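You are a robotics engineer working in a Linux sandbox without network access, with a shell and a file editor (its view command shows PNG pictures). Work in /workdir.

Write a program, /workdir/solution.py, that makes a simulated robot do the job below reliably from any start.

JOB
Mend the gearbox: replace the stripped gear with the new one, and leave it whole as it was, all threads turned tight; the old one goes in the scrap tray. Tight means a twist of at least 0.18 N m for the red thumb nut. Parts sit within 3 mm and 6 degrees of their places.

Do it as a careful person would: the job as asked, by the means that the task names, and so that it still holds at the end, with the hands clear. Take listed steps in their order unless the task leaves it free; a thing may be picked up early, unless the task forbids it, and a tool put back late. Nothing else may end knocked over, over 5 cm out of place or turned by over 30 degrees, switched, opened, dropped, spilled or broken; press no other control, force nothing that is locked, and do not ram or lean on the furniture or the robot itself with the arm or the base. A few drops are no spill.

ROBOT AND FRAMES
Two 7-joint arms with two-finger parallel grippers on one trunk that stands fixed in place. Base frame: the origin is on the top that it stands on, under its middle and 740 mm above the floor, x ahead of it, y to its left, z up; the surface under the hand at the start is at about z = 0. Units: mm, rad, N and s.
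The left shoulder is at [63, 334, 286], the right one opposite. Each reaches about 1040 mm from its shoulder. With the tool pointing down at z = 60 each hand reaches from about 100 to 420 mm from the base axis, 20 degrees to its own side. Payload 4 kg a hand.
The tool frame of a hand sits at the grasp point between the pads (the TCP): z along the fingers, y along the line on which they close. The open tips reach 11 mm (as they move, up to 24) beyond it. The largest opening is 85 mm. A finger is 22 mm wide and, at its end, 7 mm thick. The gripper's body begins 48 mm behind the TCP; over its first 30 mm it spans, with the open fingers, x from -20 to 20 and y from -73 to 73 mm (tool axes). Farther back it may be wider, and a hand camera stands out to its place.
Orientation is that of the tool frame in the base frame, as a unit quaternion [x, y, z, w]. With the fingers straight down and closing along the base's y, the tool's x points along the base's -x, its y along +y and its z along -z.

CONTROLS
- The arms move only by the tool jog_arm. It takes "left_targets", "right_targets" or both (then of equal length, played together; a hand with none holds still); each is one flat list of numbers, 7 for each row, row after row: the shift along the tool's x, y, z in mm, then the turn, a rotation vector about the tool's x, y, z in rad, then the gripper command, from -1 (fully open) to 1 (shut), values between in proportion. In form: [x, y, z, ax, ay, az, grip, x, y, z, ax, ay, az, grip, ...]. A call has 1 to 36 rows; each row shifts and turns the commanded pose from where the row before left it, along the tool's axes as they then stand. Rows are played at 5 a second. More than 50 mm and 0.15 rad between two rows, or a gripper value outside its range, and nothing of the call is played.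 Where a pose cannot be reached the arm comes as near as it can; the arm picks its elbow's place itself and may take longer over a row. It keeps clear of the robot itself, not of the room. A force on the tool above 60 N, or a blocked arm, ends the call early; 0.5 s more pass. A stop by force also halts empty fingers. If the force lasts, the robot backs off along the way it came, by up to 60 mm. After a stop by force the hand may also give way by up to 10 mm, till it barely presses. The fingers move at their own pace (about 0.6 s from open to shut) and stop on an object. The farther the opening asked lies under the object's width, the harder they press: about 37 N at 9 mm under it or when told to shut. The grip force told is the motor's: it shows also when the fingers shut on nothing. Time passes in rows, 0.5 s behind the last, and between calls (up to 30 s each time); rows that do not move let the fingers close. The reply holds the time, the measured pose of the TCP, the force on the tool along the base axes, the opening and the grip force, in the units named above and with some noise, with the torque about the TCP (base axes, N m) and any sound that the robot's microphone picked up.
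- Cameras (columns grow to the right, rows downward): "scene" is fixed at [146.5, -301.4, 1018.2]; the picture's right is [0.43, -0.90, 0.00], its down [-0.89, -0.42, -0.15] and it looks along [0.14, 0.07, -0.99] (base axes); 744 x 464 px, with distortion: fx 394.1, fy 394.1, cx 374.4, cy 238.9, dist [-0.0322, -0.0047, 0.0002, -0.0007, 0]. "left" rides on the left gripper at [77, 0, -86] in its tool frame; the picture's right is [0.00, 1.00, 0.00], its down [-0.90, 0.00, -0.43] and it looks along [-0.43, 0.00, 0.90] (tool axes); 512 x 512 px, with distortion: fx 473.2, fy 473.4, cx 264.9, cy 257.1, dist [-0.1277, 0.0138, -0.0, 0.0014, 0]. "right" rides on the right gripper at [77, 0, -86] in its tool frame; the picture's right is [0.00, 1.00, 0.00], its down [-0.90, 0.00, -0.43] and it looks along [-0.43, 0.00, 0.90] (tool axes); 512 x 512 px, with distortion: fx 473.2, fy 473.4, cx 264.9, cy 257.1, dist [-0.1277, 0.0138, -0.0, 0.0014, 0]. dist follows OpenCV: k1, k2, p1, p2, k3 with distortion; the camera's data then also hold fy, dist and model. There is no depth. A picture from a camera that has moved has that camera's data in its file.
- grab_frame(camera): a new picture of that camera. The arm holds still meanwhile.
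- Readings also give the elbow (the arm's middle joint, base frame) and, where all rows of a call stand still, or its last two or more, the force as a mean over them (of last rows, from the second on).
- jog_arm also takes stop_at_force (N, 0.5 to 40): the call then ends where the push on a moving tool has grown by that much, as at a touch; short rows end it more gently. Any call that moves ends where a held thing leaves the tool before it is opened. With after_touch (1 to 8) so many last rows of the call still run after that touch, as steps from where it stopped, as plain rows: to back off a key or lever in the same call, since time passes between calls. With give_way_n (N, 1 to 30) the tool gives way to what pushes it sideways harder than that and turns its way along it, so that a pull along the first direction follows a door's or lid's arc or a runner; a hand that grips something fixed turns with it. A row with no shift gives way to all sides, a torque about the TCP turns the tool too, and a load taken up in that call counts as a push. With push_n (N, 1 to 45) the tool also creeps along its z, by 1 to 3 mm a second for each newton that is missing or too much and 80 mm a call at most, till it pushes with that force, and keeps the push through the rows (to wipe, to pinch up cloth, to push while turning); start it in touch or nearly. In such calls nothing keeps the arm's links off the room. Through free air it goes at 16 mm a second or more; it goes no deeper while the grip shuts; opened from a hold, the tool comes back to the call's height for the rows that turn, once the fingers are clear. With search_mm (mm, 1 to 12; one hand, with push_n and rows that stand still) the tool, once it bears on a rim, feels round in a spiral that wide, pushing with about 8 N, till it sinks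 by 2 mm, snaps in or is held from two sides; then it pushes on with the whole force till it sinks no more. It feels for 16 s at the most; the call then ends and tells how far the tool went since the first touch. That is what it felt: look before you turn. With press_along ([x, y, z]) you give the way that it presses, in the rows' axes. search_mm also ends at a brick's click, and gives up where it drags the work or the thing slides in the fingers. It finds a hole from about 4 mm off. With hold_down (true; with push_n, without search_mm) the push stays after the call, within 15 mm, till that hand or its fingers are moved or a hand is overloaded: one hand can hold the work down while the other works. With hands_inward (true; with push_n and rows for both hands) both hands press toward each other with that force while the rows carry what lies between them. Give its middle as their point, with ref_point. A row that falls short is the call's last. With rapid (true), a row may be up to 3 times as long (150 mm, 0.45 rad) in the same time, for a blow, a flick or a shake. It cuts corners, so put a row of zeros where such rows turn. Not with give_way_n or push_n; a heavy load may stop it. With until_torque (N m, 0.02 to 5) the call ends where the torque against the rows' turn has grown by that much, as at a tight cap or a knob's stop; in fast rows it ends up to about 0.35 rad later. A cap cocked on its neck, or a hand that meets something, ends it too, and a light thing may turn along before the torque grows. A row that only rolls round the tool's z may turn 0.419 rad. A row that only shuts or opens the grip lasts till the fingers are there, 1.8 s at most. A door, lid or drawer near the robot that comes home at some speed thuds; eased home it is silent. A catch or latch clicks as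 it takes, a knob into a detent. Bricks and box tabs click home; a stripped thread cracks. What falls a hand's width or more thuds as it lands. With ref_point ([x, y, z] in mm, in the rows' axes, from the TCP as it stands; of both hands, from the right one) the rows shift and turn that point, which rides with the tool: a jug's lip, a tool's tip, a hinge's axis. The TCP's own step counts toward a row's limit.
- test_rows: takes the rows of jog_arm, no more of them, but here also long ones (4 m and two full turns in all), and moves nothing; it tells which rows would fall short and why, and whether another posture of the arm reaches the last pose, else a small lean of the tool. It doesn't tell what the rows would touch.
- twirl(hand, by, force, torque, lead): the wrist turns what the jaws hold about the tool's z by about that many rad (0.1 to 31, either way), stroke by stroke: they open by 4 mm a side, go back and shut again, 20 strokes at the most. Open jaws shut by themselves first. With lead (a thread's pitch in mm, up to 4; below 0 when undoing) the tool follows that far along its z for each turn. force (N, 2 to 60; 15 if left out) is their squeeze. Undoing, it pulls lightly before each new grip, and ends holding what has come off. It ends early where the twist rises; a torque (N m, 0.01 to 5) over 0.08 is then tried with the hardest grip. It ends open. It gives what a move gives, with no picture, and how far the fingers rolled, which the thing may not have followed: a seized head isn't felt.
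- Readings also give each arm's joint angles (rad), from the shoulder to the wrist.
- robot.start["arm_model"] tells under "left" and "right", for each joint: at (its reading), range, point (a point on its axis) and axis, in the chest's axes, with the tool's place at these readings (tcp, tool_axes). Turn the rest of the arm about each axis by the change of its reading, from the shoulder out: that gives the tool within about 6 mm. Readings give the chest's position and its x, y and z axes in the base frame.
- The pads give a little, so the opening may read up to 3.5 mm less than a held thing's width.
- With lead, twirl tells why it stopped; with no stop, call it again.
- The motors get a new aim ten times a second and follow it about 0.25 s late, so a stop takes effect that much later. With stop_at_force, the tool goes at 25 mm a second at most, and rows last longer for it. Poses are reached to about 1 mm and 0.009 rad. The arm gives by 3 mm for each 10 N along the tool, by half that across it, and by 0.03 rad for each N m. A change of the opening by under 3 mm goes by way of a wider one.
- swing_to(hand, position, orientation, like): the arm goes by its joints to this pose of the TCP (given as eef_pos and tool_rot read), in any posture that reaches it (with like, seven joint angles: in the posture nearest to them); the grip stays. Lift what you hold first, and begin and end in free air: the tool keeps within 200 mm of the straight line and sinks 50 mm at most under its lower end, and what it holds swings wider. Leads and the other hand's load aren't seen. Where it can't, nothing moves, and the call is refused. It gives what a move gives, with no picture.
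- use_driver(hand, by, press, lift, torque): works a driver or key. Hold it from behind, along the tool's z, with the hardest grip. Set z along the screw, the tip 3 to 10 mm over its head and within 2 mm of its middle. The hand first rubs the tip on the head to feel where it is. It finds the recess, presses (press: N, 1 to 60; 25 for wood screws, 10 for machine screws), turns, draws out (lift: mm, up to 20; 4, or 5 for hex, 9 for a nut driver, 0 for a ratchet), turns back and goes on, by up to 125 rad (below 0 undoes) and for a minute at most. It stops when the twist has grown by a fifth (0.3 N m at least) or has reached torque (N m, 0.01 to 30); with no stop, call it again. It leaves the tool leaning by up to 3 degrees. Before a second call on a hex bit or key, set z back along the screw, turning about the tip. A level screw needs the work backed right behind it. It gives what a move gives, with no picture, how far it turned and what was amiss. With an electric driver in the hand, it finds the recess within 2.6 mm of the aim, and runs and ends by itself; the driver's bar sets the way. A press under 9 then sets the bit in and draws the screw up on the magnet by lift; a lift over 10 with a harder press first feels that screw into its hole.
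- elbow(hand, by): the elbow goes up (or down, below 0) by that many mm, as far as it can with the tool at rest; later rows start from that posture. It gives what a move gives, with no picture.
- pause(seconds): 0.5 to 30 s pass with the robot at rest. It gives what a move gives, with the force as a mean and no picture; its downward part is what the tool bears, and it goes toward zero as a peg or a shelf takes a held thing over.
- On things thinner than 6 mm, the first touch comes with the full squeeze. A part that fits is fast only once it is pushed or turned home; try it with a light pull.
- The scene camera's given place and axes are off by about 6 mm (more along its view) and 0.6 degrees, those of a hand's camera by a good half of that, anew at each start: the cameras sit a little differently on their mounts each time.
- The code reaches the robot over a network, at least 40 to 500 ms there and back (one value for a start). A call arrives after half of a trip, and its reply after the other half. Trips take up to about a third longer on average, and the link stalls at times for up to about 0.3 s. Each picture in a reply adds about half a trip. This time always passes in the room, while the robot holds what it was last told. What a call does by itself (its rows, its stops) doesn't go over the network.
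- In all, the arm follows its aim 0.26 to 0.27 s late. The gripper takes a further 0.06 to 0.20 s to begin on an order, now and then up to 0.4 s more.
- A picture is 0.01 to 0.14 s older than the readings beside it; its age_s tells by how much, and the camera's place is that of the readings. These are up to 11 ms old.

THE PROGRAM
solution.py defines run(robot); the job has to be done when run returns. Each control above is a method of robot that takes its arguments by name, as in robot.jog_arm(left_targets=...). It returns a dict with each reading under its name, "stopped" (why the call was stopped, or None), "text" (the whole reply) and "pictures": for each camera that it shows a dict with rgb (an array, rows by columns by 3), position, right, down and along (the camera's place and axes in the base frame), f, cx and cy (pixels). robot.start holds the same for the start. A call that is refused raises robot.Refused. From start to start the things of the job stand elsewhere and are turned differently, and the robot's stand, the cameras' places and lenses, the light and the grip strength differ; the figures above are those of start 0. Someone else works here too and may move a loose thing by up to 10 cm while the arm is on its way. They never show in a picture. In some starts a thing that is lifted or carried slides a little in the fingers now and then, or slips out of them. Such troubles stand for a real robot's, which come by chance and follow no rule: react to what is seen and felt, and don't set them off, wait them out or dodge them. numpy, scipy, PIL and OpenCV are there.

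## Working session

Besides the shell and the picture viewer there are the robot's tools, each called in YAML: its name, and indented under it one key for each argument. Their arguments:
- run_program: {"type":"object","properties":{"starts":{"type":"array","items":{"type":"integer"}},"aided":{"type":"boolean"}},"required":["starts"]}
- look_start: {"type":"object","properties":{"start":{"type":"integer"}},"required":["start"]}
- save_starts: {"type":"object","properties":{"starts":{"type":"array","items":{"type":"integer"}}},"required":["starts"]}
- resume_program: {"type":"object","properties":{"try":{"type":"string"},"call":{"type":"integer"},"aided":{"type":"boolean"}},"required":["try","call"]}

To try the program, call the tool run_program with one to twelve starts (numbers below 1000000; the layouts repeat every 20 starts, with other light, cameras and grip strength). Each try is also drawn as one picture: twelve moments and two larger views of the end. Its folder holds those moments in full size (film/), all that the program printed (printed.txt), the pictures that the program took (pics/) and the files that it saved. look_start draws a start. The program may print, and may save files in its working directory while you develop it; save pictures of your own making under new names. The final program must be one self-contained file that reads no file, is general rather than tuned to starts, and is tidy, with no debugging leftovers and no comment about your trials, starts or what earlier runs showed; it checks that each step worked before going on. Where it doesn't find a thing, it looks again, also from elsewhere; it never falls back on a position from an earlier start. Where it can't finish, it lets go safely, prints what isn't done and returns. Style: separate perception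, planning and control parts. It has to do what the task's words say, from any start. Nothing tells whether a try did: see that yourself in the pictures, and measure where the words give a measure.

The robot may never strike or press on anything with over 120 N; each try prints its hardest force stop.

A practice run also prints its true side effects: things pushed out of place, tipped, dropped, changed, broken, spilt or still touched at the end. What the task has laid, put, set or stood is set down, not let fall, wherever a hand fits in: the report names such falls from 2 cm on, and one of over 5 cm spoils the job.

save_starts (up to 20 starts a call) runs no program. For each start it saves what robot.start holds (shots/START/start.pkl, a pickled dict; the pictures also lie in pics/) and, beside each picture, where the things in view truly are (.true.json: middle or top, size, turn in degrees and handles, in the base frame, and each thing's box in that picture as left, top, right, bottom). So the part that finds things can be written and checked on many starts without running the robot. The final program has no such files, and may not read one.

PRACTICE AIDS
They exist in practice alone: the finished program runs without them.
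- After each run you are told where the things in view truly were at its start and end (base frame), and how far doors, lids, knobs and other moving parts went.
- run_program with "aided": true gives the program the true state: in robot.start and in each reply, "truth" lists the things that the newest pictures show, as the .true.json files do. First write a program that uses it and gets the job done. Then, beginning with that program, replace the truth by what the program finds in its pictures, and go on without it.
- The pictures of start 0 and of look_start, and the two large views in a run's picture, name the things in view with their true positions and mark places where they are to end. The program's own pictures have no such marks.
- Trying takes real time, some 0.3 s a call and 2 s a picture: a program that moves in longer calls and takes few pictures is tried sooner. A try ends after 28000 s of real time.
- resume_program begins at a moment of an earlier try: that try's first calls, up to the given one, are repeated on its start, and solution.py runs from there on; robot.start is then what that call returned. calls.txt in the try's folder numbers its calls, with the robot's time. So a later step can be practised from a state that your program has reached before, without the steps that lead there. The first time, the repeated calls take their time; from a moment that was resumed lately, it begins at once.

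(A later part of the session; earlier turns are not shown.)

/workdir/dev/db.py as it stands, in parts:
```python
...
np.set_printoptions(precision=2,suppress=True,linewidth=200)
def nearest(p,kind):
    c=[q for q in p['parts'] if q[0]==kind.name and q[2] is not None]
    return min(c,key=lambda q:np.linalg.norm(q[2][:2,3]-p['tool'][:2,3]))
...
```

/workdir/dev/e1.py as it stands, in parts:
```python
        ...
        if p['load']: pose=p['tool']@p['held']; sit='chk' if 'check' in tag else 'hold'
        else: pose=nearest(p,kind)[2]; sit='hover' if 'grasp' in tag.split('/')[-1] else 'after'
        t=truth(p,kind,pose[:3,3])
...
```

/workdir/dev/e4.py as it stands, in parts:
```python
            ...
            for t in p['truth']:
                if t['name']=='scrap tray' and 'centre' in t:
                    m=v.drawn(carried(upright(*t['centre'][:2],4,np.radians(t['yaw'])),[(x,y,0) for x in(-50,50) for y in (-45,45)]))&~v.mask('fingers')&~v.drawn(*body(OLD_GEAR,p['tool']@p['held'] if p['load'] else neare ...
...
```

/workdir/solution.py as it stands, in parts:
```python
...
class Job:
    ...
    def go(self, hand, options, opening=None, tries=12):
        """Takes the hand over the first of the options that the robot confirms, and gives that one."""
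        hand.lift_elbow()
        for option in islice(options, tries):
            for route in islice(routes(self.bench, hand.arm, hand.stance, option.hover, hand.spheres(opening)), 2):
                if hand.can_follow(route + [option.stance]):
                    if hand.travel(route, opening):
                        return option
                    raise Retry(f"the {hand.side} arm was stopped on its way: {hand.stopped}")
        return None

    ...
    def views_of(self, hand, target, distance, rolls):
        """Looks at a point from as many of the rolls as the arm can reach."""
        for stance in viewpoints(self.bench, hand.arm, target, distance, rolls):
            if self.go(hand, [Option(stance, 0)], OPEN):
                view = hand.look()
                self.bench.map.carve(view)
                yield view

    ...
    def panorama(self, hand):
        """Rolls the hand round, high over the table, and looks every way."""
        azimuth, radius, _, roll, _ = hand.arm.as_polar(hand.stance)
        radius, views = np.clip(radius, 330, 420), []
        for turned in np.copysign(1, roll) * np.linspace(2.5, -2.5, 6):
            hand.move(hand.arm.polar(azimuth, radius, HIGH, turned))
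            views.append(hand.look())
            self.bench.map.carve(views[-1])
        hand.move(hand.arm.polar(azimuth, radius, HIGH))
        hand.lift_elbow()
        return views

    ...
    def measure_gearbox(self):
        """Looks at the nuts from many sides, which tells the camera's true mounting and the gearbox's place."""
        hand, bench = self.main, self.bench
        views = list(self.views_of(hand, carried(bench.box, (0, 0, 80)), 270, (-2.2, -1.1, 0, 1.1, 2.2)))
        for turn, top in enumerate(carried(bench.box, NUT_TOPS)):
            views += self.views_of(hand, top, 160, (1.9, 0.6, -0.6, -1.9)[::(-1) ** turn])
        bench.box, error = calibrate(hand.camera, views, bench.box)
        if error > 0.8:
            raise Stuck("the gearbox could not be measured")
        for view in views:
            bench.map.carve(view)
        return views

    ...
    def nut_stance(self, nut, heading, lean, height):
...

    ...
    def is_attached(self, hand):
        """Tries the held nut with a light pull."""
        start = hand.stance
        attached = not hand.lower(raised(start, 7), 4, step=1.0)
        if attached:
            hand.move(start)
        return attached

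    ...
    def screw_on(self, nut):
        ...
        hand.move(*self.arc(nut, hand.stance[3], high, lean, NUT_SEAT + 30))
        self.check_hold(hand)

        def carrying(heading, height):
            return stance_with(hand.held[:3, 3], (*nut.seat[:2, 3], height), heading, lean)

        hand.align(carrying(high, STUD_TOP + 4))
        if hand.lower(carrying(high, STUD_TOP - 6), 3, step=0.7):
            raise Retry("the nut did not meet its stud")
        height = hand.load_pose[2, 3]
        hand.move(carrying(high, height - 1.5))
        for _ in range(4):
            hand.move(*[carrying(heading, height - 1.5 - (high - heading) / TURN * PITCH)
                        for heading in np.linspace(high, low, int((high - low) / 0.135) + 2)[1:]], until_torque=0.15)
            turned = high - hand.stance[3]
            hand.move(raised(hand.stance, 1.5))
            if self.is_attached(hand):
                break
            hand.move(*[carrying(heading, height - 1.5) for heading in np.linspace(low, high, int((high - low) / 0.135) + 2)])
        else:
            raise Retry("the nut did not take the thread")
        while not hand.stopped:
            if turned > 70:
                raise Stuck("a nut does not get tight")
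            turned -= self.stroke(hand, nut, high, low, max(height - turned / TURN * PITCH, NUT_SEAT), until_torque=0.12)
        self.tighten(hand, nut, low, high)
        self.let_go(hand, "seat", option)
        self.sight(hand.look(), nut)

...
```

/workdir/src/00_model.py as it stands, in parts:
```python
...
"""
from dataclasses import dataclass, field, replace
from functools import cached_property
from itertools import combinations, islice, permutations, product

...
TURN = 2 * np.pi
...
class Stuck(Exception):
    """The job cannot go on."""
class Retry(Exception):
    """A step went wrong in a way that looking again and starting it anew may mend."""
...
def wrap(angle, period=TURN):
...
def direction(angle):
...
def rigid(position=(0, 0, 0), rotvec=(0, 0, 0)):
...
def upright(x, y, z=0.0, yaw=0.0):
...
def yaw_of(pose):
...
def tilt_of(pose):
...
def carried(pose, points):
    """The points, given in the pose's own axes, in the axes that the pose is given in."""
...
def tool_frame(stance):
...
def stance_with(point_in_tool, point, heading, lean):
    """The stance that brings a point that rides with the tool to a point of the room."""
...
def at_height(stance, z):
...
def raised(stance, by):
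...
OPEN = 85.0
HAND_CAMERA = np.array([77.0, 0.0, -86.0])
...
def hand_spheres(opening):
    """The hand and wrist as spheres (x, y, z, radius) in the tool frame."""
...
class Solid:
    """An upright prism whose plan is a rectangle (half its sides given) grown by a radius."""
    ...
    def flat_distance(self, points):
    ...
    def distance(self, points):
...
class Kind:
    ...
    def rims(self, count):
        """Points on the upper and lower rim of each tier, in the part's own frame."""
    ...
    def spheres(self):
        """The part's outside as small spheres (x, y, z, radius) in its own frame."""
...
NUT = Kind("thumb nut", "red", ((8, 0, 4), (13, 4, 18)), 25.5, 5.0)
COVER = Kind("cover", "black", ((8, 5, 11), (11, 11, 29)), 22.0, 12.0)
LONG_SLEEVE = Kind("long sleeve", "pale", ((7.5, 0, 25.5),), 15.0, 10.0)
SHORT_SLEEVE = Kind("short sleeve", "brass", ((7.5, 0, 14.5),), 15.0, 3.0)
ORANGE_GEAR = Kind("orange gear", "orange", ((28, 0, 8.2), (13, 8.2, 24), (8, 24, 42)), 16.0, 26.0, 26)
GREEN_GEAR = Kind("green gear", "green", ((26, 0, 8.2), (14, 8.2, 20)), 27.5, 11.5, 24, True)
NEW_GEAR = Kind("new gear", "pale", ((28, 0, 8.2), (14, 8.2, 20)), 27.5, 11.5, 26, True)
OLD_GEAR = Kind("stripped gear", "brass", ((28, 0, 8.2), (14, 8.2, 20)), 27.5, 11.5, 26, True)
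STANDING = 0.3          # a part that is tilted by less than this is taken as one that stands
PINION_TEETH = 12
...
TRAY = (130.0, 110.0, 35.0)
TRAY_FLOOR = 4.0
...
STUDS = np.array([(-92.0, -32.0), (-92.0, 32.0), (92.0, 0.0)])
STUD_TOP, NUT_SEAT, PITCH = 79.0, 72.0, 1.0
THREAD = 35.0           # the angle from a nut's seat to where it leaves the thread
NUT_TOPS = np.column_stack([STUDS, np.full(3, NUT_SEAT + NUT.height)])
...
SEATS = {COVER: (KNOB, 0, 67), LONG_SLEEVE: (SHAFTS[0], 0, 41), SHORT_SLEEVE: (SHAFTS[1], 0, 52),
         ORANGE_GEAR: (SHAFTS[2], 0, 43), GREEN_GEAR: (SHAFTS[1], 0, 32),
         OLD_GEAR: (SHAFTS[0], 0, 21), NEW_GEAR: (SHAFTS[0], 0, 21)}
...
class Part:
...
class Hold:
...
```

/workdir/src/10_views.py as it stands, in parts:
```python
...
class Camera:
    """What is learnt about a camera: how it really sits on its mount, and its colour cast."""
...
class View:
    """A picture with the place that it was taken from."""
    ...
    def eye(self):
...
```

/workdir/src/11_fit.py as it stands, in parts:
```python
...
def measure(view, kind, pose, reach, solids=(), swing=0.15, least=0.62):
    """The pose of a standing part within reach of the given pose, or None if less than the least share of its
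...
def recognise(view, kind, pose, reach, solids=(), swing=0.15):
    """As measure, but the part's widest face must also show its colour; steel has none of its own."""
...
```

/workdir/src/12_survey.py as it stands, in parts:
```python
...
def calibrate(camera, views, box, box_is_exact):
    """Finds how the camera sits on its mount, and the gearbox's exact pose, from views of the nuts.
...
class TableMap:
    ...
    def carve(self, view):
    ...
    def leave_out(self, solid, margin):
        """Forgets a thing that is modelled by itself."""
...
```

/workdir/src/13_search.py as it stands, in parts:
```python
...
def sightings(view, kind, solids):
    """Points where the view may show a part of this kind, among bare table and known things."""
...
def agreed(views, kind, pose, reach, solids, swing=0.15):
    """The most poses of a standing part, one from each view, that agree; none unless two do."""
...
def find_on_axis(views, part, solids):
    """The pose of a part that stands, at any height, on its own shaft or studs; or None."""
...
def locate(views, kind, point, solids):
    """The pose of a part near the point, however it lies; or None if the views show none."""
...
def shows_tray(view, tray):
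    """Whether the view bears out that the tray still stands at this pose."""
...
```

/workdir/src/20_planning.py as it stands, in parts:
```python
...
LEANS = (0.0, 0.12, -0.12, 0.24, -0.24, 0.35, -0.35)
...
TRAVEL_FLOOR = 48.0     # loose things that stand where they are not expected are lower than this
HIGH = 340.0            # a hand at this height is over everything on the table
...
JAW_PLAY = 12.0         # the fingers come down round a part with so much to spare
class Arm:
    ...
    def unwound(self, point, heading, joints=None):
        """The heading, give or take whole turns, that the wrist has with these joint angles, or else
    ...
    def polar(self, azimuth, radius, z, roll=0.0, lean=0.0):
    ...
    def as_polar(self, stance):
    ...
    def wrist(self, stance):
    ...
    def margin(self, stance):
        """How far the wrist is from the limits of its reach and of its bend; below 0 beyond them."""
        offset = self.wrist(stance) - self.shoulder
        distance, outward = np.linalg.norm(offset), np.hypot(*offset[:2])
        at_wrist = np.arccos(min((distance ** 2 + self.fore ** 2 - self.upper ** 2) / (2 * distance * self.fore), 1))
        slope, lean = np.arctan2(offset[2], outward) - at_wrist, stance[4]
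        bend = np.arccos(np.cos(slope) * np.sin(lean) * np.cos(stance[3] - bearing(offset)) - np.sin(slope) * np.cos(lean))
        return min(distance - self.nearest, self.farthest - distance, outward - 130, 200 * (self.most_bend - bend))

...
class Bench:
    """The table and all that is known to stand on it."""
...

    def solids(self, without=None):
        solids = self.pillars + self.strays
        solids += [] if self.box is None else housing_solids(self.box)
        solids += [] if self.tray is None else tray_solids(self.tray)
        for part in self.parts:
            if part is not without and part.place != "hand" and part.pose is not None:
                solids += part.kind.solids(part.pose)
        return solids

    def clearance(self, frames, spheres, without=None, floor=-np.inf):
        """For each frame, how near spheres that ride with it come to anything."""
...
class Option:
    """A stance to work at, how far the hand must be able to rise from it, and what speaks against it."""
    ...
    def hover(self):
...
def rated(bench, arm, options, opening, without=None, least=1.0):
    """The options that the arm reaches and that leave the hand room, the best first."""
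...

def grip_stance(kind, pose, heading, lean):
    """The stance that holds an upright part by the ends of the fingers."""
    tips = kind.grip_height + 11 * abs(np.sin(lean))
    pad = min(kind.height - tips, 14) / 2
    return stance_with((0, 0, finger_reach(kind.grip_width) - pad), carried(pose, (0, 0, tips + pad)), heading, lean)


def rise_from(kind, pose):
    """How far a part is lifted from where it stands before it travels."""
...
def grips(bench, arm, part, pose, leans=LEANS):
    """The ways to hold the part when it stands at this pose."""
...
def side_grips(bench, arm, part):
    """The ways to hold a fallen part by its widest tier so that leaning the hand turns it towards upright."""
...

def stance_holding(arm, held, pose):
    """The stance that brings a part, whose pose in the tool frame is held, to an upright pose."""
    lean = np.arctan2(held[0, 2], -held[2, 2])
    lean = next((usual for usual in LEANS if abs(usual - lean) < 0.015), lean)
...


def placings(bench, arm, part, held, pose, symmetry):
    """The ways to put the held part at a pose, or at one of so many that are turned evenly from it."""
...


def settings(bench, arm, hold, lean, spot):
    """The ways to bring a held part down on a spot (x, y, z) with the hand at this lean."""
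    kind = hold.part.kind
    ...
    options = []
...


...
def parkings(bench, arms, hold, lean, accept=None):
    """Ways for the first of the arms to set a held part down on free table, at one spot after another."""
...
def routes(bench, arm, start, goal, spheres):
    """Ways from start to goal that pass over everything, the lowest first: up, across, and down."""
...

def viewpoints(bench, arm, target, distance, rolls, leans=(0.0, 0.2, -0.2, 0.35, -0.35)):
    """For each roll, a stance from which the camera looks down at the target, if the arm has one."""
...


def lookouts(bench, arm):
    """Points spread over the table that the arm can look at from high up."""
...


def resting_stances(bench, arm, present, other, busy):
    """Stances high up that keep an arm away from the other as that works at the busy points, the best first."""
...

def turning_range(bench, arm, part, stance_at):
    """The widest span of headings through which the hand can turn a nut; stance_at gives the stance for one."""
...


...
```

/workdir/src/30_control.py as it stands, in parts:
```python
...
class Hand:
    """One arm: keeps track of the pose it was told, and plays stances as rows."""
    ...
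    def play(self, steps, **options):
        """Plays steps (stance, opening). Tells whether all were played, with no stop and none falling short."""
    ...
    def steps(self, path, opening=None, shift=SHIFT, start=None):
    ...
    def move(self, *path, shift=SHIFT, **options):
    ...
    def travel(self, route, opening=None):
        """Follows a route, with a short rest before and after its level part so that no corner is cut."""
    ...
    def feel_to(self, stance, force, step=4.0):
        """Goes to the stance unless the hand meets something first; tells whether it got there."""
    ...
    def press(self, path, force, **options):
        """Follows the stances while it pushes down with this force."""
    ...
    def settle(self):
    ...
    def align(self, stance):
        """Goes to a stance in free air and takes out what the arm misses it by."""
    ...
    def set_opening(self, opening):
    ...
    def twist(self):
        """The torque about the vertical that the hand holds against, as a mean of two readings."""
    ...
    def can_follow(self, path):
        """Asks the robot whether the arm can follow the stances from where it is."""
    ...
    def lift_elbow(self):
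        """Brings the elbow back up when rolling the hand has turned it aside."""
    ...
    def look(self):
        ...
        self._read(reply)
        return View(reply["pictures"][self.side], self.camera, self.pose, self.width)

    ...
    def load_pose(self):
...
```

```bash
cd /workdir; python3 - <<'EOF'
p='/workdir/src/20_planning.py'; s=open(p).read()
s=s.replace("np.arccos(min((distance ** 2 + self.fore ** 2 - self.upper ** 2) / (2 * distance * self.fore), 1))","np.arccos(np.clip((distance ** 2 + self.fore ** 2 - self.upper ** 2) / (2 * distance * self.fore), -1, 1))")
s=s.replace('''    def solids(self, without=None):
        solids = self.pillars''','''    def set_box(self, box):
        """Notes where the gearbox stands, with all its parts in it but the new gear."""
        self.box = box
        seats = [(NUT, (*stud, NUT_SEAT)) for stud in STUDS] + list(SEATS.items())
        self.parts = [Part(kind, box @ upright(*seat), box @ upright(*seat)) for kind, seat in seats]
        self.part(NEW_GEAR).pose, self.part(NEW_GEAR).place = None, "lost"
        self.map.leave_out(Solid(box, 0, half=(106, 82)), 24)

    def set_tray(self, tray):
        self.tray = tray
        self.map.leave_out(Solid(tray, 0, half=(TRAY[0] / 2, TRAY[1] / 2)), 24)

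    def part(self, kind):
        return next(part for part in self.parts if part.kind is kind)

    def is_vacant(self, point, without):
        """Whether no other part is known to be at a point."""
        return all(solid.distance(point) > 0 for part in self.parts if part is not without and part.pose is not None
                   for solid in part.kind.solids(part.pose))

    def solids(self, without=None):
        solids = self.pillars''')
i=s.index('def placings('); j=s.index('def settings(')
s=s[:i]+'''def meshed_seat(bench, part):
    """A part's seat; a gear's is turned so that its wheel meshes with the pinion that drives it.
    A gear's yaw is that of a tooth of its pinion and of a gap in its wheel."""
    driver = {GREEN_GEAR: NEW_GEAR, ORANGE_GEAR: GREEN_GEAR}.get(part.kind)
    if driver is None:
        return part.seat
    turned = wrap(yaw_of(bench.part(driver).pose) - yaw_of(bench.box), TURN / PINION_TEETH)
    return part.seat @ upright(0, 0, 0, -turned * PINION_TEETH / part.kind.teeth)


def placings(bench, arm, hold):
    """The ways to put a held part on its seat."""
    kind, seat = hold.part.kind, meshed_seat(bench, hold.part)
    count = 1 if kind is COVER else kind.teeth or 16
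    options = [Option(stance_holding(arm, hold, seat @ upright(0, 0, 0, i * TURN / count)), rise_from(kind, seat))
               for i in range(count)]
    return rated(bench, arm, options, hold.width + JAW_PLAY, hold.part)


def jiggle(arm, hold, pose):
    """Stances that move a held part in small circles about a pose, and rock it."""
    rock = 0.14 if hold.part.kind.teeth else 0.012
    return [stance_holding(arm, hold, pose @ upright(*0.9 * np.sin(np.pi * share) * direction(4 * TURN * share), 0,
                                                     rock * np.sin(1.5 * TURN * share)))
            for share in np.arange(1, 33) / 32]


'''+s[j:]
i=s.index('def stance_holding('); j=s.index('def meshed_seat(')
s=s[:i]+'''def stance_holding(arm, hold, pose):
    """The stance that brings a held part to an upright pose."""
    heading = yaw_of(pose) - yaw_of(tool_frame((0, 0, 0, 0, hold.lean)) @ hold.pose)
    return stance_with(hold.pose[:3, 3], pose[:3, 3], arm.unwound(pose[:3, 3], heading), hold.lean)


'''+s[j:]
i=s.index('def viewpoints('); j=s.index('def lookouts(')
s=s[:i]+'''def viewpoints(bench, arm, target, distance, rolls):
    """For each roll, a stance from which the camera looks down at the target, if the arm has one."""
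    stances = []
    for roll in rolls:
        options = [Option(stance_with(HAND_CAMERA + (distance + more) * np.array([-0.33, 0, 0.944]), target,
                                      arm.azimuth(target) + roll, lean), 0, more / 30)
                   for lean in (0.0, 0.2, -0.2, 0.35, -0.35) for more in (0, 40, 80)]
        stances += [option.stance for option in rated(bench, arm, options, OPEN, least=15)[:1]]
    return stances


'''+s[j:]
i=s.index('def turning_range(')
s=s[:i]+'''def nut_stance(nut, heading, lean, turned=0.0):
    """The stance that holds a nut on its stud when it is undone by this angle."""
    height = NUT_SEAT + np.clip(turned, 0, THREAD + TURN) / TURN * PITCH
    return grip_stance(NUT, upright(*nut.seat[:2, 3], height), heading, lean)


def arc(start, end, lean):
    """Headings from start to end, start left out, a row apart; a leaning hand turns more slowly."""
    return np.linspace(start, end, int(abs(end - start) / (0.4 if lean == 0 else 0.135)) + 2)[1:]


def turning_span(bench, arm, nut, lean):
    """The widest span of headings through which a hand at this lean can turn a nut."""
    headings = arm.azimuth(nut.seat[:3, 3]) + np.linspace(-2.2, 2.2, 23)
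    stances = [nut_stance(nut, heading, lean) for heading in headings]
    free = bench.clearance([tool_frame(stance) for stance in stances], hand_spheres(NUT.grip_width + JAW_PLAY), nut) > 2
    free &= [min(arm.margin(stance), arm.margin(raised(stance, 50))) > 6 for stance in stances]
    runs = [(first, last) for first, last in combinations(range(len(headings)), 2) if free[first:last + 1].all()]
    return headings[list(max(runs, key=lambda run: run[1] - run[0], default=(11, 11)))]


def nut_lean(bench, arm, nut):
    """The lean with which a nut is best turned."""
    return max(LEANS, key=lambda lean: np.ptp(turning_span(bench, arm, nut, lean)) * (1.6 if lean == 0 else 1 - abs(lean)))


def tray_spots(tray):
    return carried(tray, [(x, y, TRAY_FLOOR) for x, y in ((0, 0), (18, 0), (-18, 0), (0, 10), (0, -10))])


def leans_for(bench, arm, part, pose):
    """The leans with which an arm can hold the part at a pose."""
    return {option.stance[4] for option in grips(bench, arm, part, pose)}


def leans_at_goal(bench, arm, part, goal):
    if goal == "tray":
        return set().union(*(leans_for(bench, arm, part, rigid(spot)) for spot in tray_spots(bench.tray)[:3]))
    if goal == "seat":
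        return {nut_lean(bench, arm, part)} if part.kind is NUT else leans_for(bench, arm, part, part.seat)
    return set(LEANS)
'''
open(p,'w').write(s)
EOF
cat > src/40_job.py <<'EOF'


class Mover:
    """Takes the hands about the bench. The first hand is the one that works on the gearbox."""

    def __init__(self, robot):
        self.hands = [Hand(robot, side) for side in ("left", "right")]
        self.bench = Bench([hand.arm for hand in self.hands])

    def try_to_go(self, hand, options, opening=OPEN, tries=16):
        """Takes the hand over the first of the options that the robot confirms. Gives that one, or None."""
        opening = None if hand.hold else opening
        hand.lift_elbow()
        for option in islice(options, tries):
            for route in islice(routes(self.bench, hand.arm, hand.stance, option.hover, hand.spheres(opening)), 2):
                if hand.can_follow(route + [option.stance]):
                    if hand.travel(route, opening):
                        return option
                    raise Retry(f"the {hand.side} arm was stopped on its way: {hand.stopped}")
        return None

    def go(self, hand, options, opening=OPEN):
        option = self.try_to_go(hand, options, opening)
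        if option is None:
            self.rest(hand, self.bench.box[:3, 3])
            raise Retry(f"the {hand.side} hand found no way")
        return option

    def other(self, hand):
        return self.hands[hand is self.hands[0]]

    def rest(self, hand, *busy):
        """Takes a hand high up, out of the way of the other as that works at the busy points."""
        other = self.other(hand)
        stances = resting_stances(self.bench, hand.arm, hand.stance, other.arm, [other.stance[:3], *busy])
        if len(stances) and np.linalg.norm(stances[0][:3] - hand.stance[:3]) > 50:
            self.try_to_go(hand, (Option(stance, 0) for stance in stances), tries=30)

    def make_way(self, hand, *points):
        self.rest(self.other(hand), *points)


# ======================================================================================================
# The job
# ======================================================================================================

class Scout:
    """Takes the cameras round to find things."""

    ROLLS = (-2.2, -1.1, 0.0, 1.1, 2.2)

    def __init__(self, robot, mover):
        self.robot, self.mover = robot, mover
        self.hands, self.bench = mover.hands, mover.bench
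        self.scene_camera = Camera()

    def noted(self, view):
        self.bench.map.carve(view)
        return view

    def scene(self):
        return self.noted(View(self.robot.grab_frame(camera="scene")["pictures"]["scene"], self.scene_camera))

    def panorama(self, hand):
        """Rolls the hand round, high over the table, and looks every way."""
        azimuth, radius, _, roll, _ = hand.arm.as_polar(hand.stance)
        radius, views = np.clip(radius, 330, 420), []
        for turned in np.copysign(1, roll) * np.linspace(2.5, -2.5, 6):
            hand.move(hand.arm.polar(azimuth, radius, HIGH, turned))
            views.append(self.noted(hand.look()))
        hand.move(hand.arm.polar(azimuth, radius, HIGH))
        hand.lift_elbow()
        return views

    def views_of(self, hand, target, distance, rolls):
        """Looks at a point from as many of the rolls as the arm can reach."""
        for roll in rolls:
            for stance in viewpoints(self.bench, hand.arm, target, distance, [roll]):
                self.mover.make_way(hand, target)
                if self.mover.try_to_go(hand, [Option(stance, 0)]):
                    yield self.noted(hand.look())

    def close_views(self, point):
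        views = []
        for hand in self.hands:
            views += self.views_of(hand, point, 170, self.ROLLS if len(views) < 3 else ())
        return views

    def roam(self, *points):
        """Views from high up: round the points first, then of all the table that a camera can see."""
        for point in points:
            yield from islice((view for hand in self.hands for view in self.views_of(hand, point, 330, (0, -2, 2))), 3)
        for hand in self.hands:
            for point in lookouts(self.bench, hand.arm):
                yield from islice(self.views_of(hand, point, 380, (0, 2.3, -2.3)), 1)
            yield self.scene()

    def look_for(self, what, finder, views, *points):
        """What the finder makes of the views, with more views taken till it finds something."""
        more = self.roam(*points)
        while (found := finder(views)) is None:
            views.append(next(more, None))
            if views[-1] is None:
                raise Stuck(f"the {what} was not found")
        return found

    def survey(self):
        bench, hands = self.bench, self.hands
        views = [self.scene()] + self.panorama(hands[0]) + self.panorama(hands[1])
        bench.set_box(self.look_for("gearbox", find_gearbox, views))
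        tops = carried(bench.box, NUT_TOPS)
        hands.sort(key=lambda hand: np.abs(np.linalg.norm(tops[:, :2] - hand.arm.shoulder[:2], axis=1) - 500).max())
        self.mover.make_way(hands[0], tops[2])
        views.append(self.scene())
        box = self.measure_gearbox(hands[0], views)
        if box is None:
            raise Retry("the gearbox could not be measured")
        bench.set_box(box)
        self.measure_gearbox(hands[1], views)
        bench.set_tray(self.look_for("scrap tray", find_tray, views))
        self.find_new_gear(views)

    def measure_gearbox(self, hand, views):
        """Looks at the nuts from many sides, which tells how the camera sits and where the gearbox is."""
        box, first = self.bench.box, hand is self.hands[0]
        close = list(self.views_of(hand, carried(box, (0, 0, 80)), 270, self.ROLLS))
        for turn, top in enumerate(carried(box, NUT_TOPS) if first else ()):
            close += self.views_of(hand, top, 160, (1.9, 0.6, -0.6, -1.9)[::(-1) ** turn])
        views += close
        own = [view for view in views if view.camera is hand.camera]
        box = calibrate(hand.camera, close if first else own, box, box_is_exact=not first)
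        for view in own:
            self.noted(view)
        return box

    def clues(self, part, views):
        """The points at which the views may show the part, each once."""
        solids, given = self.bench.solids(part), []
        for view in views:
            for point in sightings(view, part.kind, solids):
                if all(np.linalg.norm(point - other) > 20 for other in given):
                    given.append(point)
                    yield point

    def find_new_gear(self, views):
        gear = self.bench.part(NEW_GEAR)
        sharpest = sorted(views, key=lambda view: (not view.camera.calibrated, view.eye[2]))
        for point in self.clues(gear, chain(sharpest, self.roam())):
            poses = agreed(self.close_views(point), NEW_GEAR, upright(*point[:2]), 14, self.bench.solids(gear))
            if poses:
                gear.pose, gear.place = poses[0], "table"
                self.bench.map.leave_out(Solid(gear.pose, 0, NEW_GEAR.radius), 20)
                return
        raise Stuck("the new gear was not found")

    def guesses(self, part):
        """Poses at which a lost part seems to be: on its own shaft if it was near that, else wherever it
        shows. Last comes its seat, where the fingers can tell what the camera can't."""
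        kind, solids, last = part.kind, self.bench.solids(part), part.pose[:3, 3] * (1, 1, 0)
        if np.linalg.norm(last[:2] - part.seat[:2, 3]) < 120:
            yield find_on_axis(self.close_views(kind.middle(part.seat)), part, solids)
        for point in self.clues(part, self.roam(last, self.bench.box[:3, 3])):
            yield locate(self.close_views(point), kind, point, solids)
        yield part.seat

    def find(self, part):
        for pose in self.guesses(part):
            if (pose is not None and self.bench.is_vacant(part.kind.middle(pose), part)
                    and all(np.linalg.norm(pose[:3, 3] - point) > 8 for point in part.not_at)):
                part.pose, part.place = pose, "table" if pose[2, 3] == 0 and tilt_of(pose) == 0 else "astray"
                return
        part.not_at.clear()
        raise Retry(f"the {part.name} was not found")

    def sight(self, hand, part, reach):
        """Measures a standing part anew; one that should be on the table or in the tray must show."""
        view = hand.look()
        pose = recognise(view, part.kind, part.pose, reach, self.bench.solids(part))
        if pose is not None:
            part.pose = pose
        elif part.place in ("table", "tray"):
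            part.place = "lost"
            raise Retry(f"the {part.name} is not where it was")
        return view

    def check_tray(self, view):
        if not shows_tray(view, self.bench.tray):
            self.bench.set_tray(self.look_for("scrap tray", find_tray, [], self.bench.tray[:3, 3]))
            return False
        return True


class Handler:
    """Picks parts up, sets them down and puts them in."""

    def __init__(self, mover, scout):
        self.mover, self.scout, self.bench = mover, scout, mover.bench

    def pick_up(self, hand, part, leans):
        """Grasps a standing part, with a look from high over it and one from close by, and lifts it."""
        kind = part.kind
        option = self.mover.go(hand, grips(self.bench, hand.arm, part, part.pose, leans), kind.grip_width + JAW_PLAY)
        for reach in (14, 4) if part.place == "table" else (3,):
            self.scout.sight(hand, part, reach)
            option = nearest(grips(self.bench, hand.arm, part, part.pose, [option.stance[4]]), option)
            hand.move(at_height(option.stance, hand.stance[2]), raised(option.stance, kind.height + 15))
        on_table = part.place == "table"
        self.close_on(hand, part, option, kind.grip_width, kind.height - kind.grip_height + 6)
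        seen = self.see_hold(hand) if on_table else None
        if seen is not None:
            hand.hold.pose, hand.hold.seen = seen, True
        self.lift(hand, option.hover)

    def close_on(self, hand, part, option, width, above):
        hand.align(raised(option.stance, above))
        arrived = hand.feel_to(option.stance, 5)
        if arrived:
            hand.set_opening(0)
        if not arrived or not 0.9 * width - 1.5 < hand.width < width + 2.5:
            part.not_at += [part.pose[:3, 3]] if part.place == "astray" else []
            part.place = "seat" if part.place == "seat" else "lost"
            hand.set_opening(width + JAW_PLAY)
            hand.move(option.hover)
            raise Retry(f"the fingers did not get hold of the {part.name}")
        hand.hold = Hold(part, np.linalg.inv(hand.pose) @ part.pose, width, option.stance[4])
        hand.hold.pose[1, 3] = 0
        part.place, part.not_at = "hand", []

    @staticmethod
    def lift(hand, stance):
        if not hand.feel_to(stance, 14):
            raise Retry(f"the {hand.hold.part.name} did not come up: {hand.stopped}")

    @staticmethod
    def see_hold(hand):
        """The load's pose in the tool frame as the camera shows it, or None."""
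        view, kind = hand.look(), hand.hold.part.kind
        pose = measure(view, kind, hand.load_pose, 4, least=0.45 if kind is COVER else 0.62)
        return None if pose is None else np.linalg.inv(hand.pose) @ pose

    def check_hold(self, hand):
        """Makes sure that the load has not slid in the fingers."""
        hold, seen = hand.hold, self.see_hold(hand)
        if seen is not None:
            change = np.linalg.inv(hold.pose) @ seen
            turned = abs(yaw_of(change)) if hold.part.kind is COVER else 0
            if hold.seen and hold.part.setbacks < 3 and (np.linalg.norm(change[:3, 3]) > 1.2 or turned > 0.012):
                raise Retry(f"the {hold.part.name} slid in the fingers")
            hold.pose = seen

    @staticmethod
    def let_go(hand, place, rise_to):
        hold, pose = hand.hold, hand.load_pose
        part, hand.hold = hold.part, None
        floors = {"table": 0, "tray": TRAY_FLOOR, "seat": part.seat[2, 3]}
        if place in floors and tilt_of(pose) < STANDING:
            part.pose, part.place = upright(*pose[:2, 3], floors[place], yaw_of(pose)), place
        else:
            part.pose, part.place = pose, "lost"
        hand.set_opening(hold.width + JAW_PLAY)
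        hand.move(raised(hand.stance, 10), at_height(hand.stance, max(rise_to, hand.stance[2] + 10)))

    def set_down(self, hand, option, place):
        """Lowers the load from over its spot till it touches, lets go, and sees that it stands there."""
        part = hand.hold.part
        hand.move(raised(option.stance, 45 if place == "tray" else 35))
        if hand.feel_to(raised(option.stance, 5), 4):
            hand.feel_to(raised(option.stance, -7), 2.5, step=0.7)
        if hand.stance[2] > option.stance[2] + 11:
            if place == "table":
                self.bench.strays.append(Solid(upright(*hand.load_pose[:2, 3]), TRAVEL_FLOOR, part.kind.radius))
            hand.move(option.hover)
            raise Retry(f"something is in the way of the {part.name}")
        self.let_go(hand, place, option.hover[2])
        return None if part.place == "lost" else self.scout.sight(hand, part, 8)

    def park(self, hand, lean, arms=(), accept=None):
        """Sets the load down on free table that is handy for this and any further arms."""
        options = parkings(self.bench, [hand.arm, *arms], hand.hold, lean, accept)
        self.set_down(hand, self.mover.go(hand, options), "table")

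    def scrap(self, hand):
        part = hand.hold.part
        for _ in range(3):
            self.mover.make_way(hand, self.bench.tray[:3, 3])
            option = self.mover.go(hand, (option for spot in tray_spots(self.bench.tray) for option in
                                          settings(self.bench, hand.arm, hand.hold, hand.hold.lean, spot)[:4]))
            if self.scout.check_tray(hand.look()):
                break
        if not self.scout.check_tray(self.set_down(hand, option, "tray")):
            if Solid(self.bench.tray, 0, half=(TRAY[0] / 2, TRAY[1] / 2)).flat_distance(part.pose[:3, 3]) > -25:
                part.place = "lost"

    def put_aside(self, hand):
        """Frees a hand after a step went wrong: parks what it still holds, if that comes away."""
        lowest = carried(hand.load_pose, hand.hold.part.kind.rims(12))[:, 2].min()
        clear = raised(hand.stance, max(STUD_TOP + 14 - lowest, 1))
        if hand.holding and (hand.feel_to(clear, 20) or not hand.stopped):
            self.park(hand, hand.hold.lean)
        else:
            self.let_go(hand, "lost", clear[2] + 20)

    def turn_over(self, part):
        """Turns a fallen part towards upright, by picking it up with one lean and setting it down with another."""
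        ways = [(hand, side_grips(self.bench, hand.arm, part)) for hand in self.mover.hands]
        for hand, options in sorted((way for way in ways if way[1]), key=lambda way: way[1][0].cost):
            self.mover.make_way(hand, part.pose[:3, 3])
            width = 2 * part.kind.radius
            option = self.mover.try_to_go(hand, options, width + JAW_PLAY, tries=40)
            if option is not None:
                self.close_on(hand, part, option, width, part.kind.reach + 18)
                self.lift(hand, option.hover)
                return self.park(hand, option.turn_to)
        part.not_at.append(part.pose[:3, 3])
        part.place = "lost"
        raise Retry(f"no hand can take hold of the fallen {part.name}")

    def insert(self, hand):
        """Lines the load up with its shaft or studs, lowers it onto its seat, and coaxes it where it catches."""
        hold, part = hand.hold, hand.hold.part
        option = self.mover.go(hand, placings(self.bench, hand.arm, hold))
        self.check_hold(hand)
        option = nearest(placings(self.bench, hand.arm, hold), option)
        hand.align(raised(option.hover, -11))
        for attempt in range(4):
            hand.feel_to(at_height(hand.stance, option.stance[2] - 3), 6, step=1.5)
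            hand.settle()
            pose = hand.load_pose
            aside, short = np.linalg.norm(pose[:2, 3] - part.seat[:2, 3]), pose[2, 3] - part.seat[2, 3]
            if aside > 6 or short < 1.5 or attempt == 3:
                break
            if attempt == 1 and part.kind is not COVER:
                hand.press([hand.stance] * 2, 8, search_mm=4)
            else:
                hand.press(jiggle(hand.arm, hold, upright(*pose[:3, 3], yaw_of(pose))), 4)
        if aside > 6 or short >= 1.5:
            raise Retry(f"the {part.name} stopped {short:.1f} mm short of its seat")
        self.let_go(hand, "seat", option.hover[2])
        self.scout.sight(hand, part, 3)


class Threader:
    """Undoes and tightens the thumb nuts, in strokes of the wrist."""

    TIGHT, ENOUGH = 0.29, 0.21      # N m: the twist aimed at, and the least that does if the fingers slip

    def __init__(self, handler):
        self.handler, self.mover, self.bench = handler, handler.mover, handler.bench

    def approach(self, hand, nut, lean):
        """Takes the hand over the stud. Gives that option, and the span of headings that the robot confirms."""
        span = turning_span(self.bench, hand.arm, nut, lean)
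        options = [Option(nut_stance(nut, heading, lean, nut.turned), 36) for heading in span.mean() + np.array([0, 0.3, -0.3])]
        option = self.mover.go(hand, options, NUT.grip_width + JAW_PLAY)
        middle, ends = option.stance[3], []
        for end in span:
            for share in (1, 0.85, 0.7, 0.55, 0.4, 0.2, 0):
                headings = [middle, *arc(middle, middle + (end - middle) * share, lean)]
                if hand.can_follow([nut_stance(nut, heading, lean, THREAD) for heading in headings]):
                    break
            ends.append(middle + (end - middle) * (1 if share == 1 else 0.9 * share))
        if ends[1] - ends[0] < 0.5:
            raise Retry("the hand has no room to turn the nut")
        return option, ends

    @staticmethod
    def regrip(hand, heading):
        nut, lean, gap = hand.hold.part, hand.hold.lean, NUT.grip_width + JAW_PLAY
        back = [nut_stance(nut, step, lean, nut.turned) for step in arc(hand.stance[3], heading, lean)]
        if not hand.play([(hand.stance, gap)] + hand.steps(back, gap) + [(back[-1], 0)]):
            raise Retry(f"the fingers did not get hold of the nut: {hand.stopped}")

    @staticmethod
    def turn(hand, end, **options):
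        """Turns the held nut along its thread to this heading."""
        nut, lean, start = hand.hold.part, hand.hold.lean, hand.stance[3]
        hand.move(*[nut_stance(nut, heading, lean, nut.turned + heading - start) for heading in arc(start, end, lean)], **options)
        nut.turned += hand.stance[3] - start

    @staticmethod
    def is_attached(hand):
        """Tries the held nut with a light pull."""
        start = hand.stance
        attached = not hand.feel_to(raised(start, 7), 4, step=1.0)
        if attached:
            hand.move(start)
        return attached

    def unscrew(self, hand, nut):
        nut.turned = (nut.pose[2, 3] - nut.seat[2, 3]) / PITCH * TURN
        option, (low, high) = self.approach(hand, nut, nut_lean(self.bench, hand.arm, nut))
        self.handler.close_on(hand, nut, option, NUT.grip_width, NUT.height)
        while nut.turned < THREAD - 8 or self.is_attached(hand):
            if nut.turned > 2.5 * THREAD:
                raise Retry("the nut does not come off")
            self.regrip(hand, low)
            self.turn(hand, high)
        self.handler.lift(hand, at_height(hand.stance, option.hover[2]))

    def start_thread(self, hand, low, high):
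        """Sets the held nut on its stud and turns it under a light push till a pull shows that it has taken."""
        hold = hand.hold

        def carrying(heading, height):
            return stance_with(hold.pose[:3, 3], (*hold.part.seat[:2, 3], height), heading, hold.lean)

        hand.align(carrying(high, STUD_TOP + 8))
        if hand.feel_to(carrying(high, STUD_TOP - 6), 3, step=0.7):
            raise Retry("the nut did not meet its stud")
        height = hand.load_pose[2, 3] - 1.5
        for _ in range(int(2.5 * TURN / (high - low)) + 1):
            headings = np.linspace(high, low, int((high - low) / 0.135) + 2)
            hand.move(carrying(high, height))
            hand.move(*[carrying(heading, height - (high - heading) / TURN * PITCH) for heading in headings[1:]], until_torque=0.15)
            hold.part.turned = THREAD - (high - hand.stance[3])
            hand.move(raised(hand.stance, 1.5))
            if self.is_attached(hand):
                return
            hand.move(*[carrying(heading, STUD_TOP + 5) for heading in headings[::-1]])
        raise Retry("the nut did not take the thread")

    def tighten(self, hand, low, high):
        """Turns on in small steps till the twist is high enough. Gives the most that was felt."""
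        start, most = min((low + high) / 2 + 0.5, high), 0.0
        self.regrip(hand, start)
        for heading in np.arange(start, max(start - 1.0, low), -0.05)[1:]:
            self.turn(hand, heading)
            most = max(most, hand.twist())
            if most >= self.TIGHT:
                break
        return most

    def screw_on(self, hand):
        nut, lean = hand.hold.part, hand.hold.lean
        nut.turned = 0.0
        option, (low, high) = self.approach(hand, nut, lean)
        hand.move(*[raised(nut_stance(nut, heading, lean), option.rise) for heading in arc(hand.stance[3], high, lean)])
        self.handler.check_hold(hand)
        self.start_thread(hand, low, high)
        twists = [0.0]
        while twists[-1] < self.TIGHT and sum(twist >= self.ENOUGH for twist in twists) < 2:
            if nut.turned < -THREAD:
                raise Retry("the nut does not get tight")
            if twists[-1] < 0.1:
                self.regrip(hand, high)
                self.turn(hand, low, until_torque=0.12)
            if hand.stopped or twists[-1] >= 0.1 or nut.turned < -TURN:
                twists.append(self.tighten(hand, low, high))
        if nut.turned > 1.5 * TURN:
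            raise Retry("the nut got tight before it reached the cover")
        self.handler.let_go(hand, "seat", option.hover[2])


class Job:
    """The order of the work, and what to do next for a part after whatever has happened to it."""

    MOST_SETBACKS = 10

    def __init__(self, robot):
        self.mover = Mover(robot)
        self.hands, self.bench = self.mover.hands, self.mover.bench
        self.scout = Scout(robot, self.mover)
        self.handler = Handler(self.mover, self.scout)
        self.threader = Threader(self.handler)
        self.steps_left = None

    def transfer(self, part, goal):
        """Moves a standing part to its goal; or to the table, for a new grip, if no one grip serves both ends."""
        bench, main = self.bench, self.hands[0]
        if part.kind is NUT and part.on_axis:
            self.mover.make_way(main, part.pose[:3, 3])
            self.threader.unscrew(main, part)
            return self.handler.park(main, main.hold.lean)
        takers = {hand: leans_for(bench, hand.arm, part, part.pose) for hand in self.hands[:1 if part.on_axis else 2]}
        givers = {hand: leans_at_goal(bench, hand.arm, part, goal) for hand in self.hands[:1 if goal == "seat" else 2]}
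        direct = {hand: takers[hand] & givers[hand] for hand in takers if hand in givers}
        hand, leans = next((way for way in chain(direct.items(), takers.items()) if way[1]), (None, None))
        giver = next((giver for giver in givers if givers[giver]), None)
        if hand is None or giver is None:
            part.not_at.append(part.pose[:3, 3])
            part.place = "seat" if part.place == "seat" else "lost"
            raise Retry(f"no hand can bring the {part.name} to the {goal}")
        self.mover.make_way(hand, part.pose[:3, 3], bench.box[:3, 3] if hand is main else part.pose[:3, 3])
        self.handler.pick_up(hand, part, sorted(leans))
        if goal == "table":
            self.handler.park(hand, hand.hold.lean, [] if hand is main else [main.arm])
        elif not direct.get(hand):
            self.handler.park(hand, hand.hold.lean, [giver.arm],
                              lambda spot: leans_for(bench, giver.arm, part, spot) & givers[giver])
        elif goal == "tray":
            self.handler.scrap(hand)
        elif part.kind is NUT:
            self.threader.screw_on(hand)
        else:
            self.handler.insert(hand)

    def advance(self, part, goal):
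        if part.place == "hand":
            self.handler.put_aside(next(hand for hand in self.hands if hand.hold))
        elif part.place == "lost":
            self.scout.find(part)
        elif tilt_of(part.pose) > STANDING:
            self.handler.turn_over(part)
        else:
            self.transfer(part, "table" if part.place == "astray" else goal)

    def bring(self, part, goal):
        part.setbacks = 0
        for _ in range(4 * self.MOST_SETBACKS):
            try:
                self.advance(part, goal)
            except Retry as trouble:
                print(f"Trying again: {trouble}.")
                part.setbacks += 1
            if part.place == goal:
                return
            if part.setbacks > self.MOST_SETBACKS:
                break
        raise Stuck(f"the {part.name} could not be brought to the {goal}")

    def survey(self):
        for _ in range(3):
            try:
                return self.scout.survey()
            except Retry as trouble:
                print(f"Trying again: {trouble}.")
        raise Stuck("the bench could not be surveyed")

    def mend(self):
        self.survey()
        part = self.bench.part
        nuts = [nut for nut in self.bench.parts if nut.kind is NUT]
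        off = nuts + [part(kind) for kind in (COVER, LONG_SLEEVE, SHORT_SLEEVE, ORANGE_GEAR, GREEN_GEAR)]
        on = [part(kind) for kind in (NEW_GEAR, GREEN_GEAR, ORANGE_GEAR, LONG_SLEEVE, SHORT_SLEEVE, COVER)] + nuts
        self.steps_left = [(item, "table") for item in off] + [(part(OLD_GEAR), "tray")] + [(item, "seat") for item in on]
        while self.steps_left:
            self.bring(*self.steps_left[0])
            self.steps_left.pop(0)

    def withdraw(self):
        """Sets down whatever a hand still holds, and takes both hands up and away."""
        for hand in self.hands:
            for _ in range(3):
                with suppress(Retry):
                    if hand.hold:
                        self.handler.put_aside(hand)
            with suppress(Retry):
                if hand.hold:
                    hand.feel_to(at_height(hand.stance, 0), 3, step=2.0)
                    self.handler.let_go(hand, "lost", hand.stance[2] + 80)
                self.mover.rest(hand)

    def report(self):
        if self.steps_left is None:
            print("Not done: the gearbox was left untouched.")
        elif self.steps_left:
            print("Not done: " + ", ".join(f"{part.name} to the {goal}" for part, goal in self.steps_left) + ".")
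        else:
            print("Done: the new gear is in, the nuts are tight, and the stripped gear is in the scrap tray.")


def run(robot):
    job = Job(robot)
    try:
        job.mend()
    except Exception as trouble:
        print(f"Giving up: {trouble!r}.")
    job.withdraw()
    job.report()
EOF
python3 - <<'EOF'
p='/workdir/src/00_model.py'; s=open(p).read()
s=s.replace('from dataclasses import','from contextlib import suppress\nfrom dataclasses import').replace('import combinations,','import chain, combinations,')
open(p,'w').write(s)
p='/workdir/src/20_planning.py'; s=open(p).read()
s=s.replace('''def grip_stance(''','''def nearest(options, former):
    """Of options that were worked out anew, the one whose heading is nearest to that of a former one."""
    if not options:
        raise Retry("the hand has no room there")
    return min(options, key=lambda option: abs(option.stance[3] - former.stance[3]))


def grip_stance(''',1)
open(p,'w').write(s)
EOF
sed -i 's/^def nearest(p,kind)/def nearest_part(p,kind)/' dev/db.py; sed -i 's/pose=nearest(p,kind)/pose=nearest_part(p,kind)/' dev/e1.py; cd dev; python3 -c "import S"
```

```text
(no output)
```

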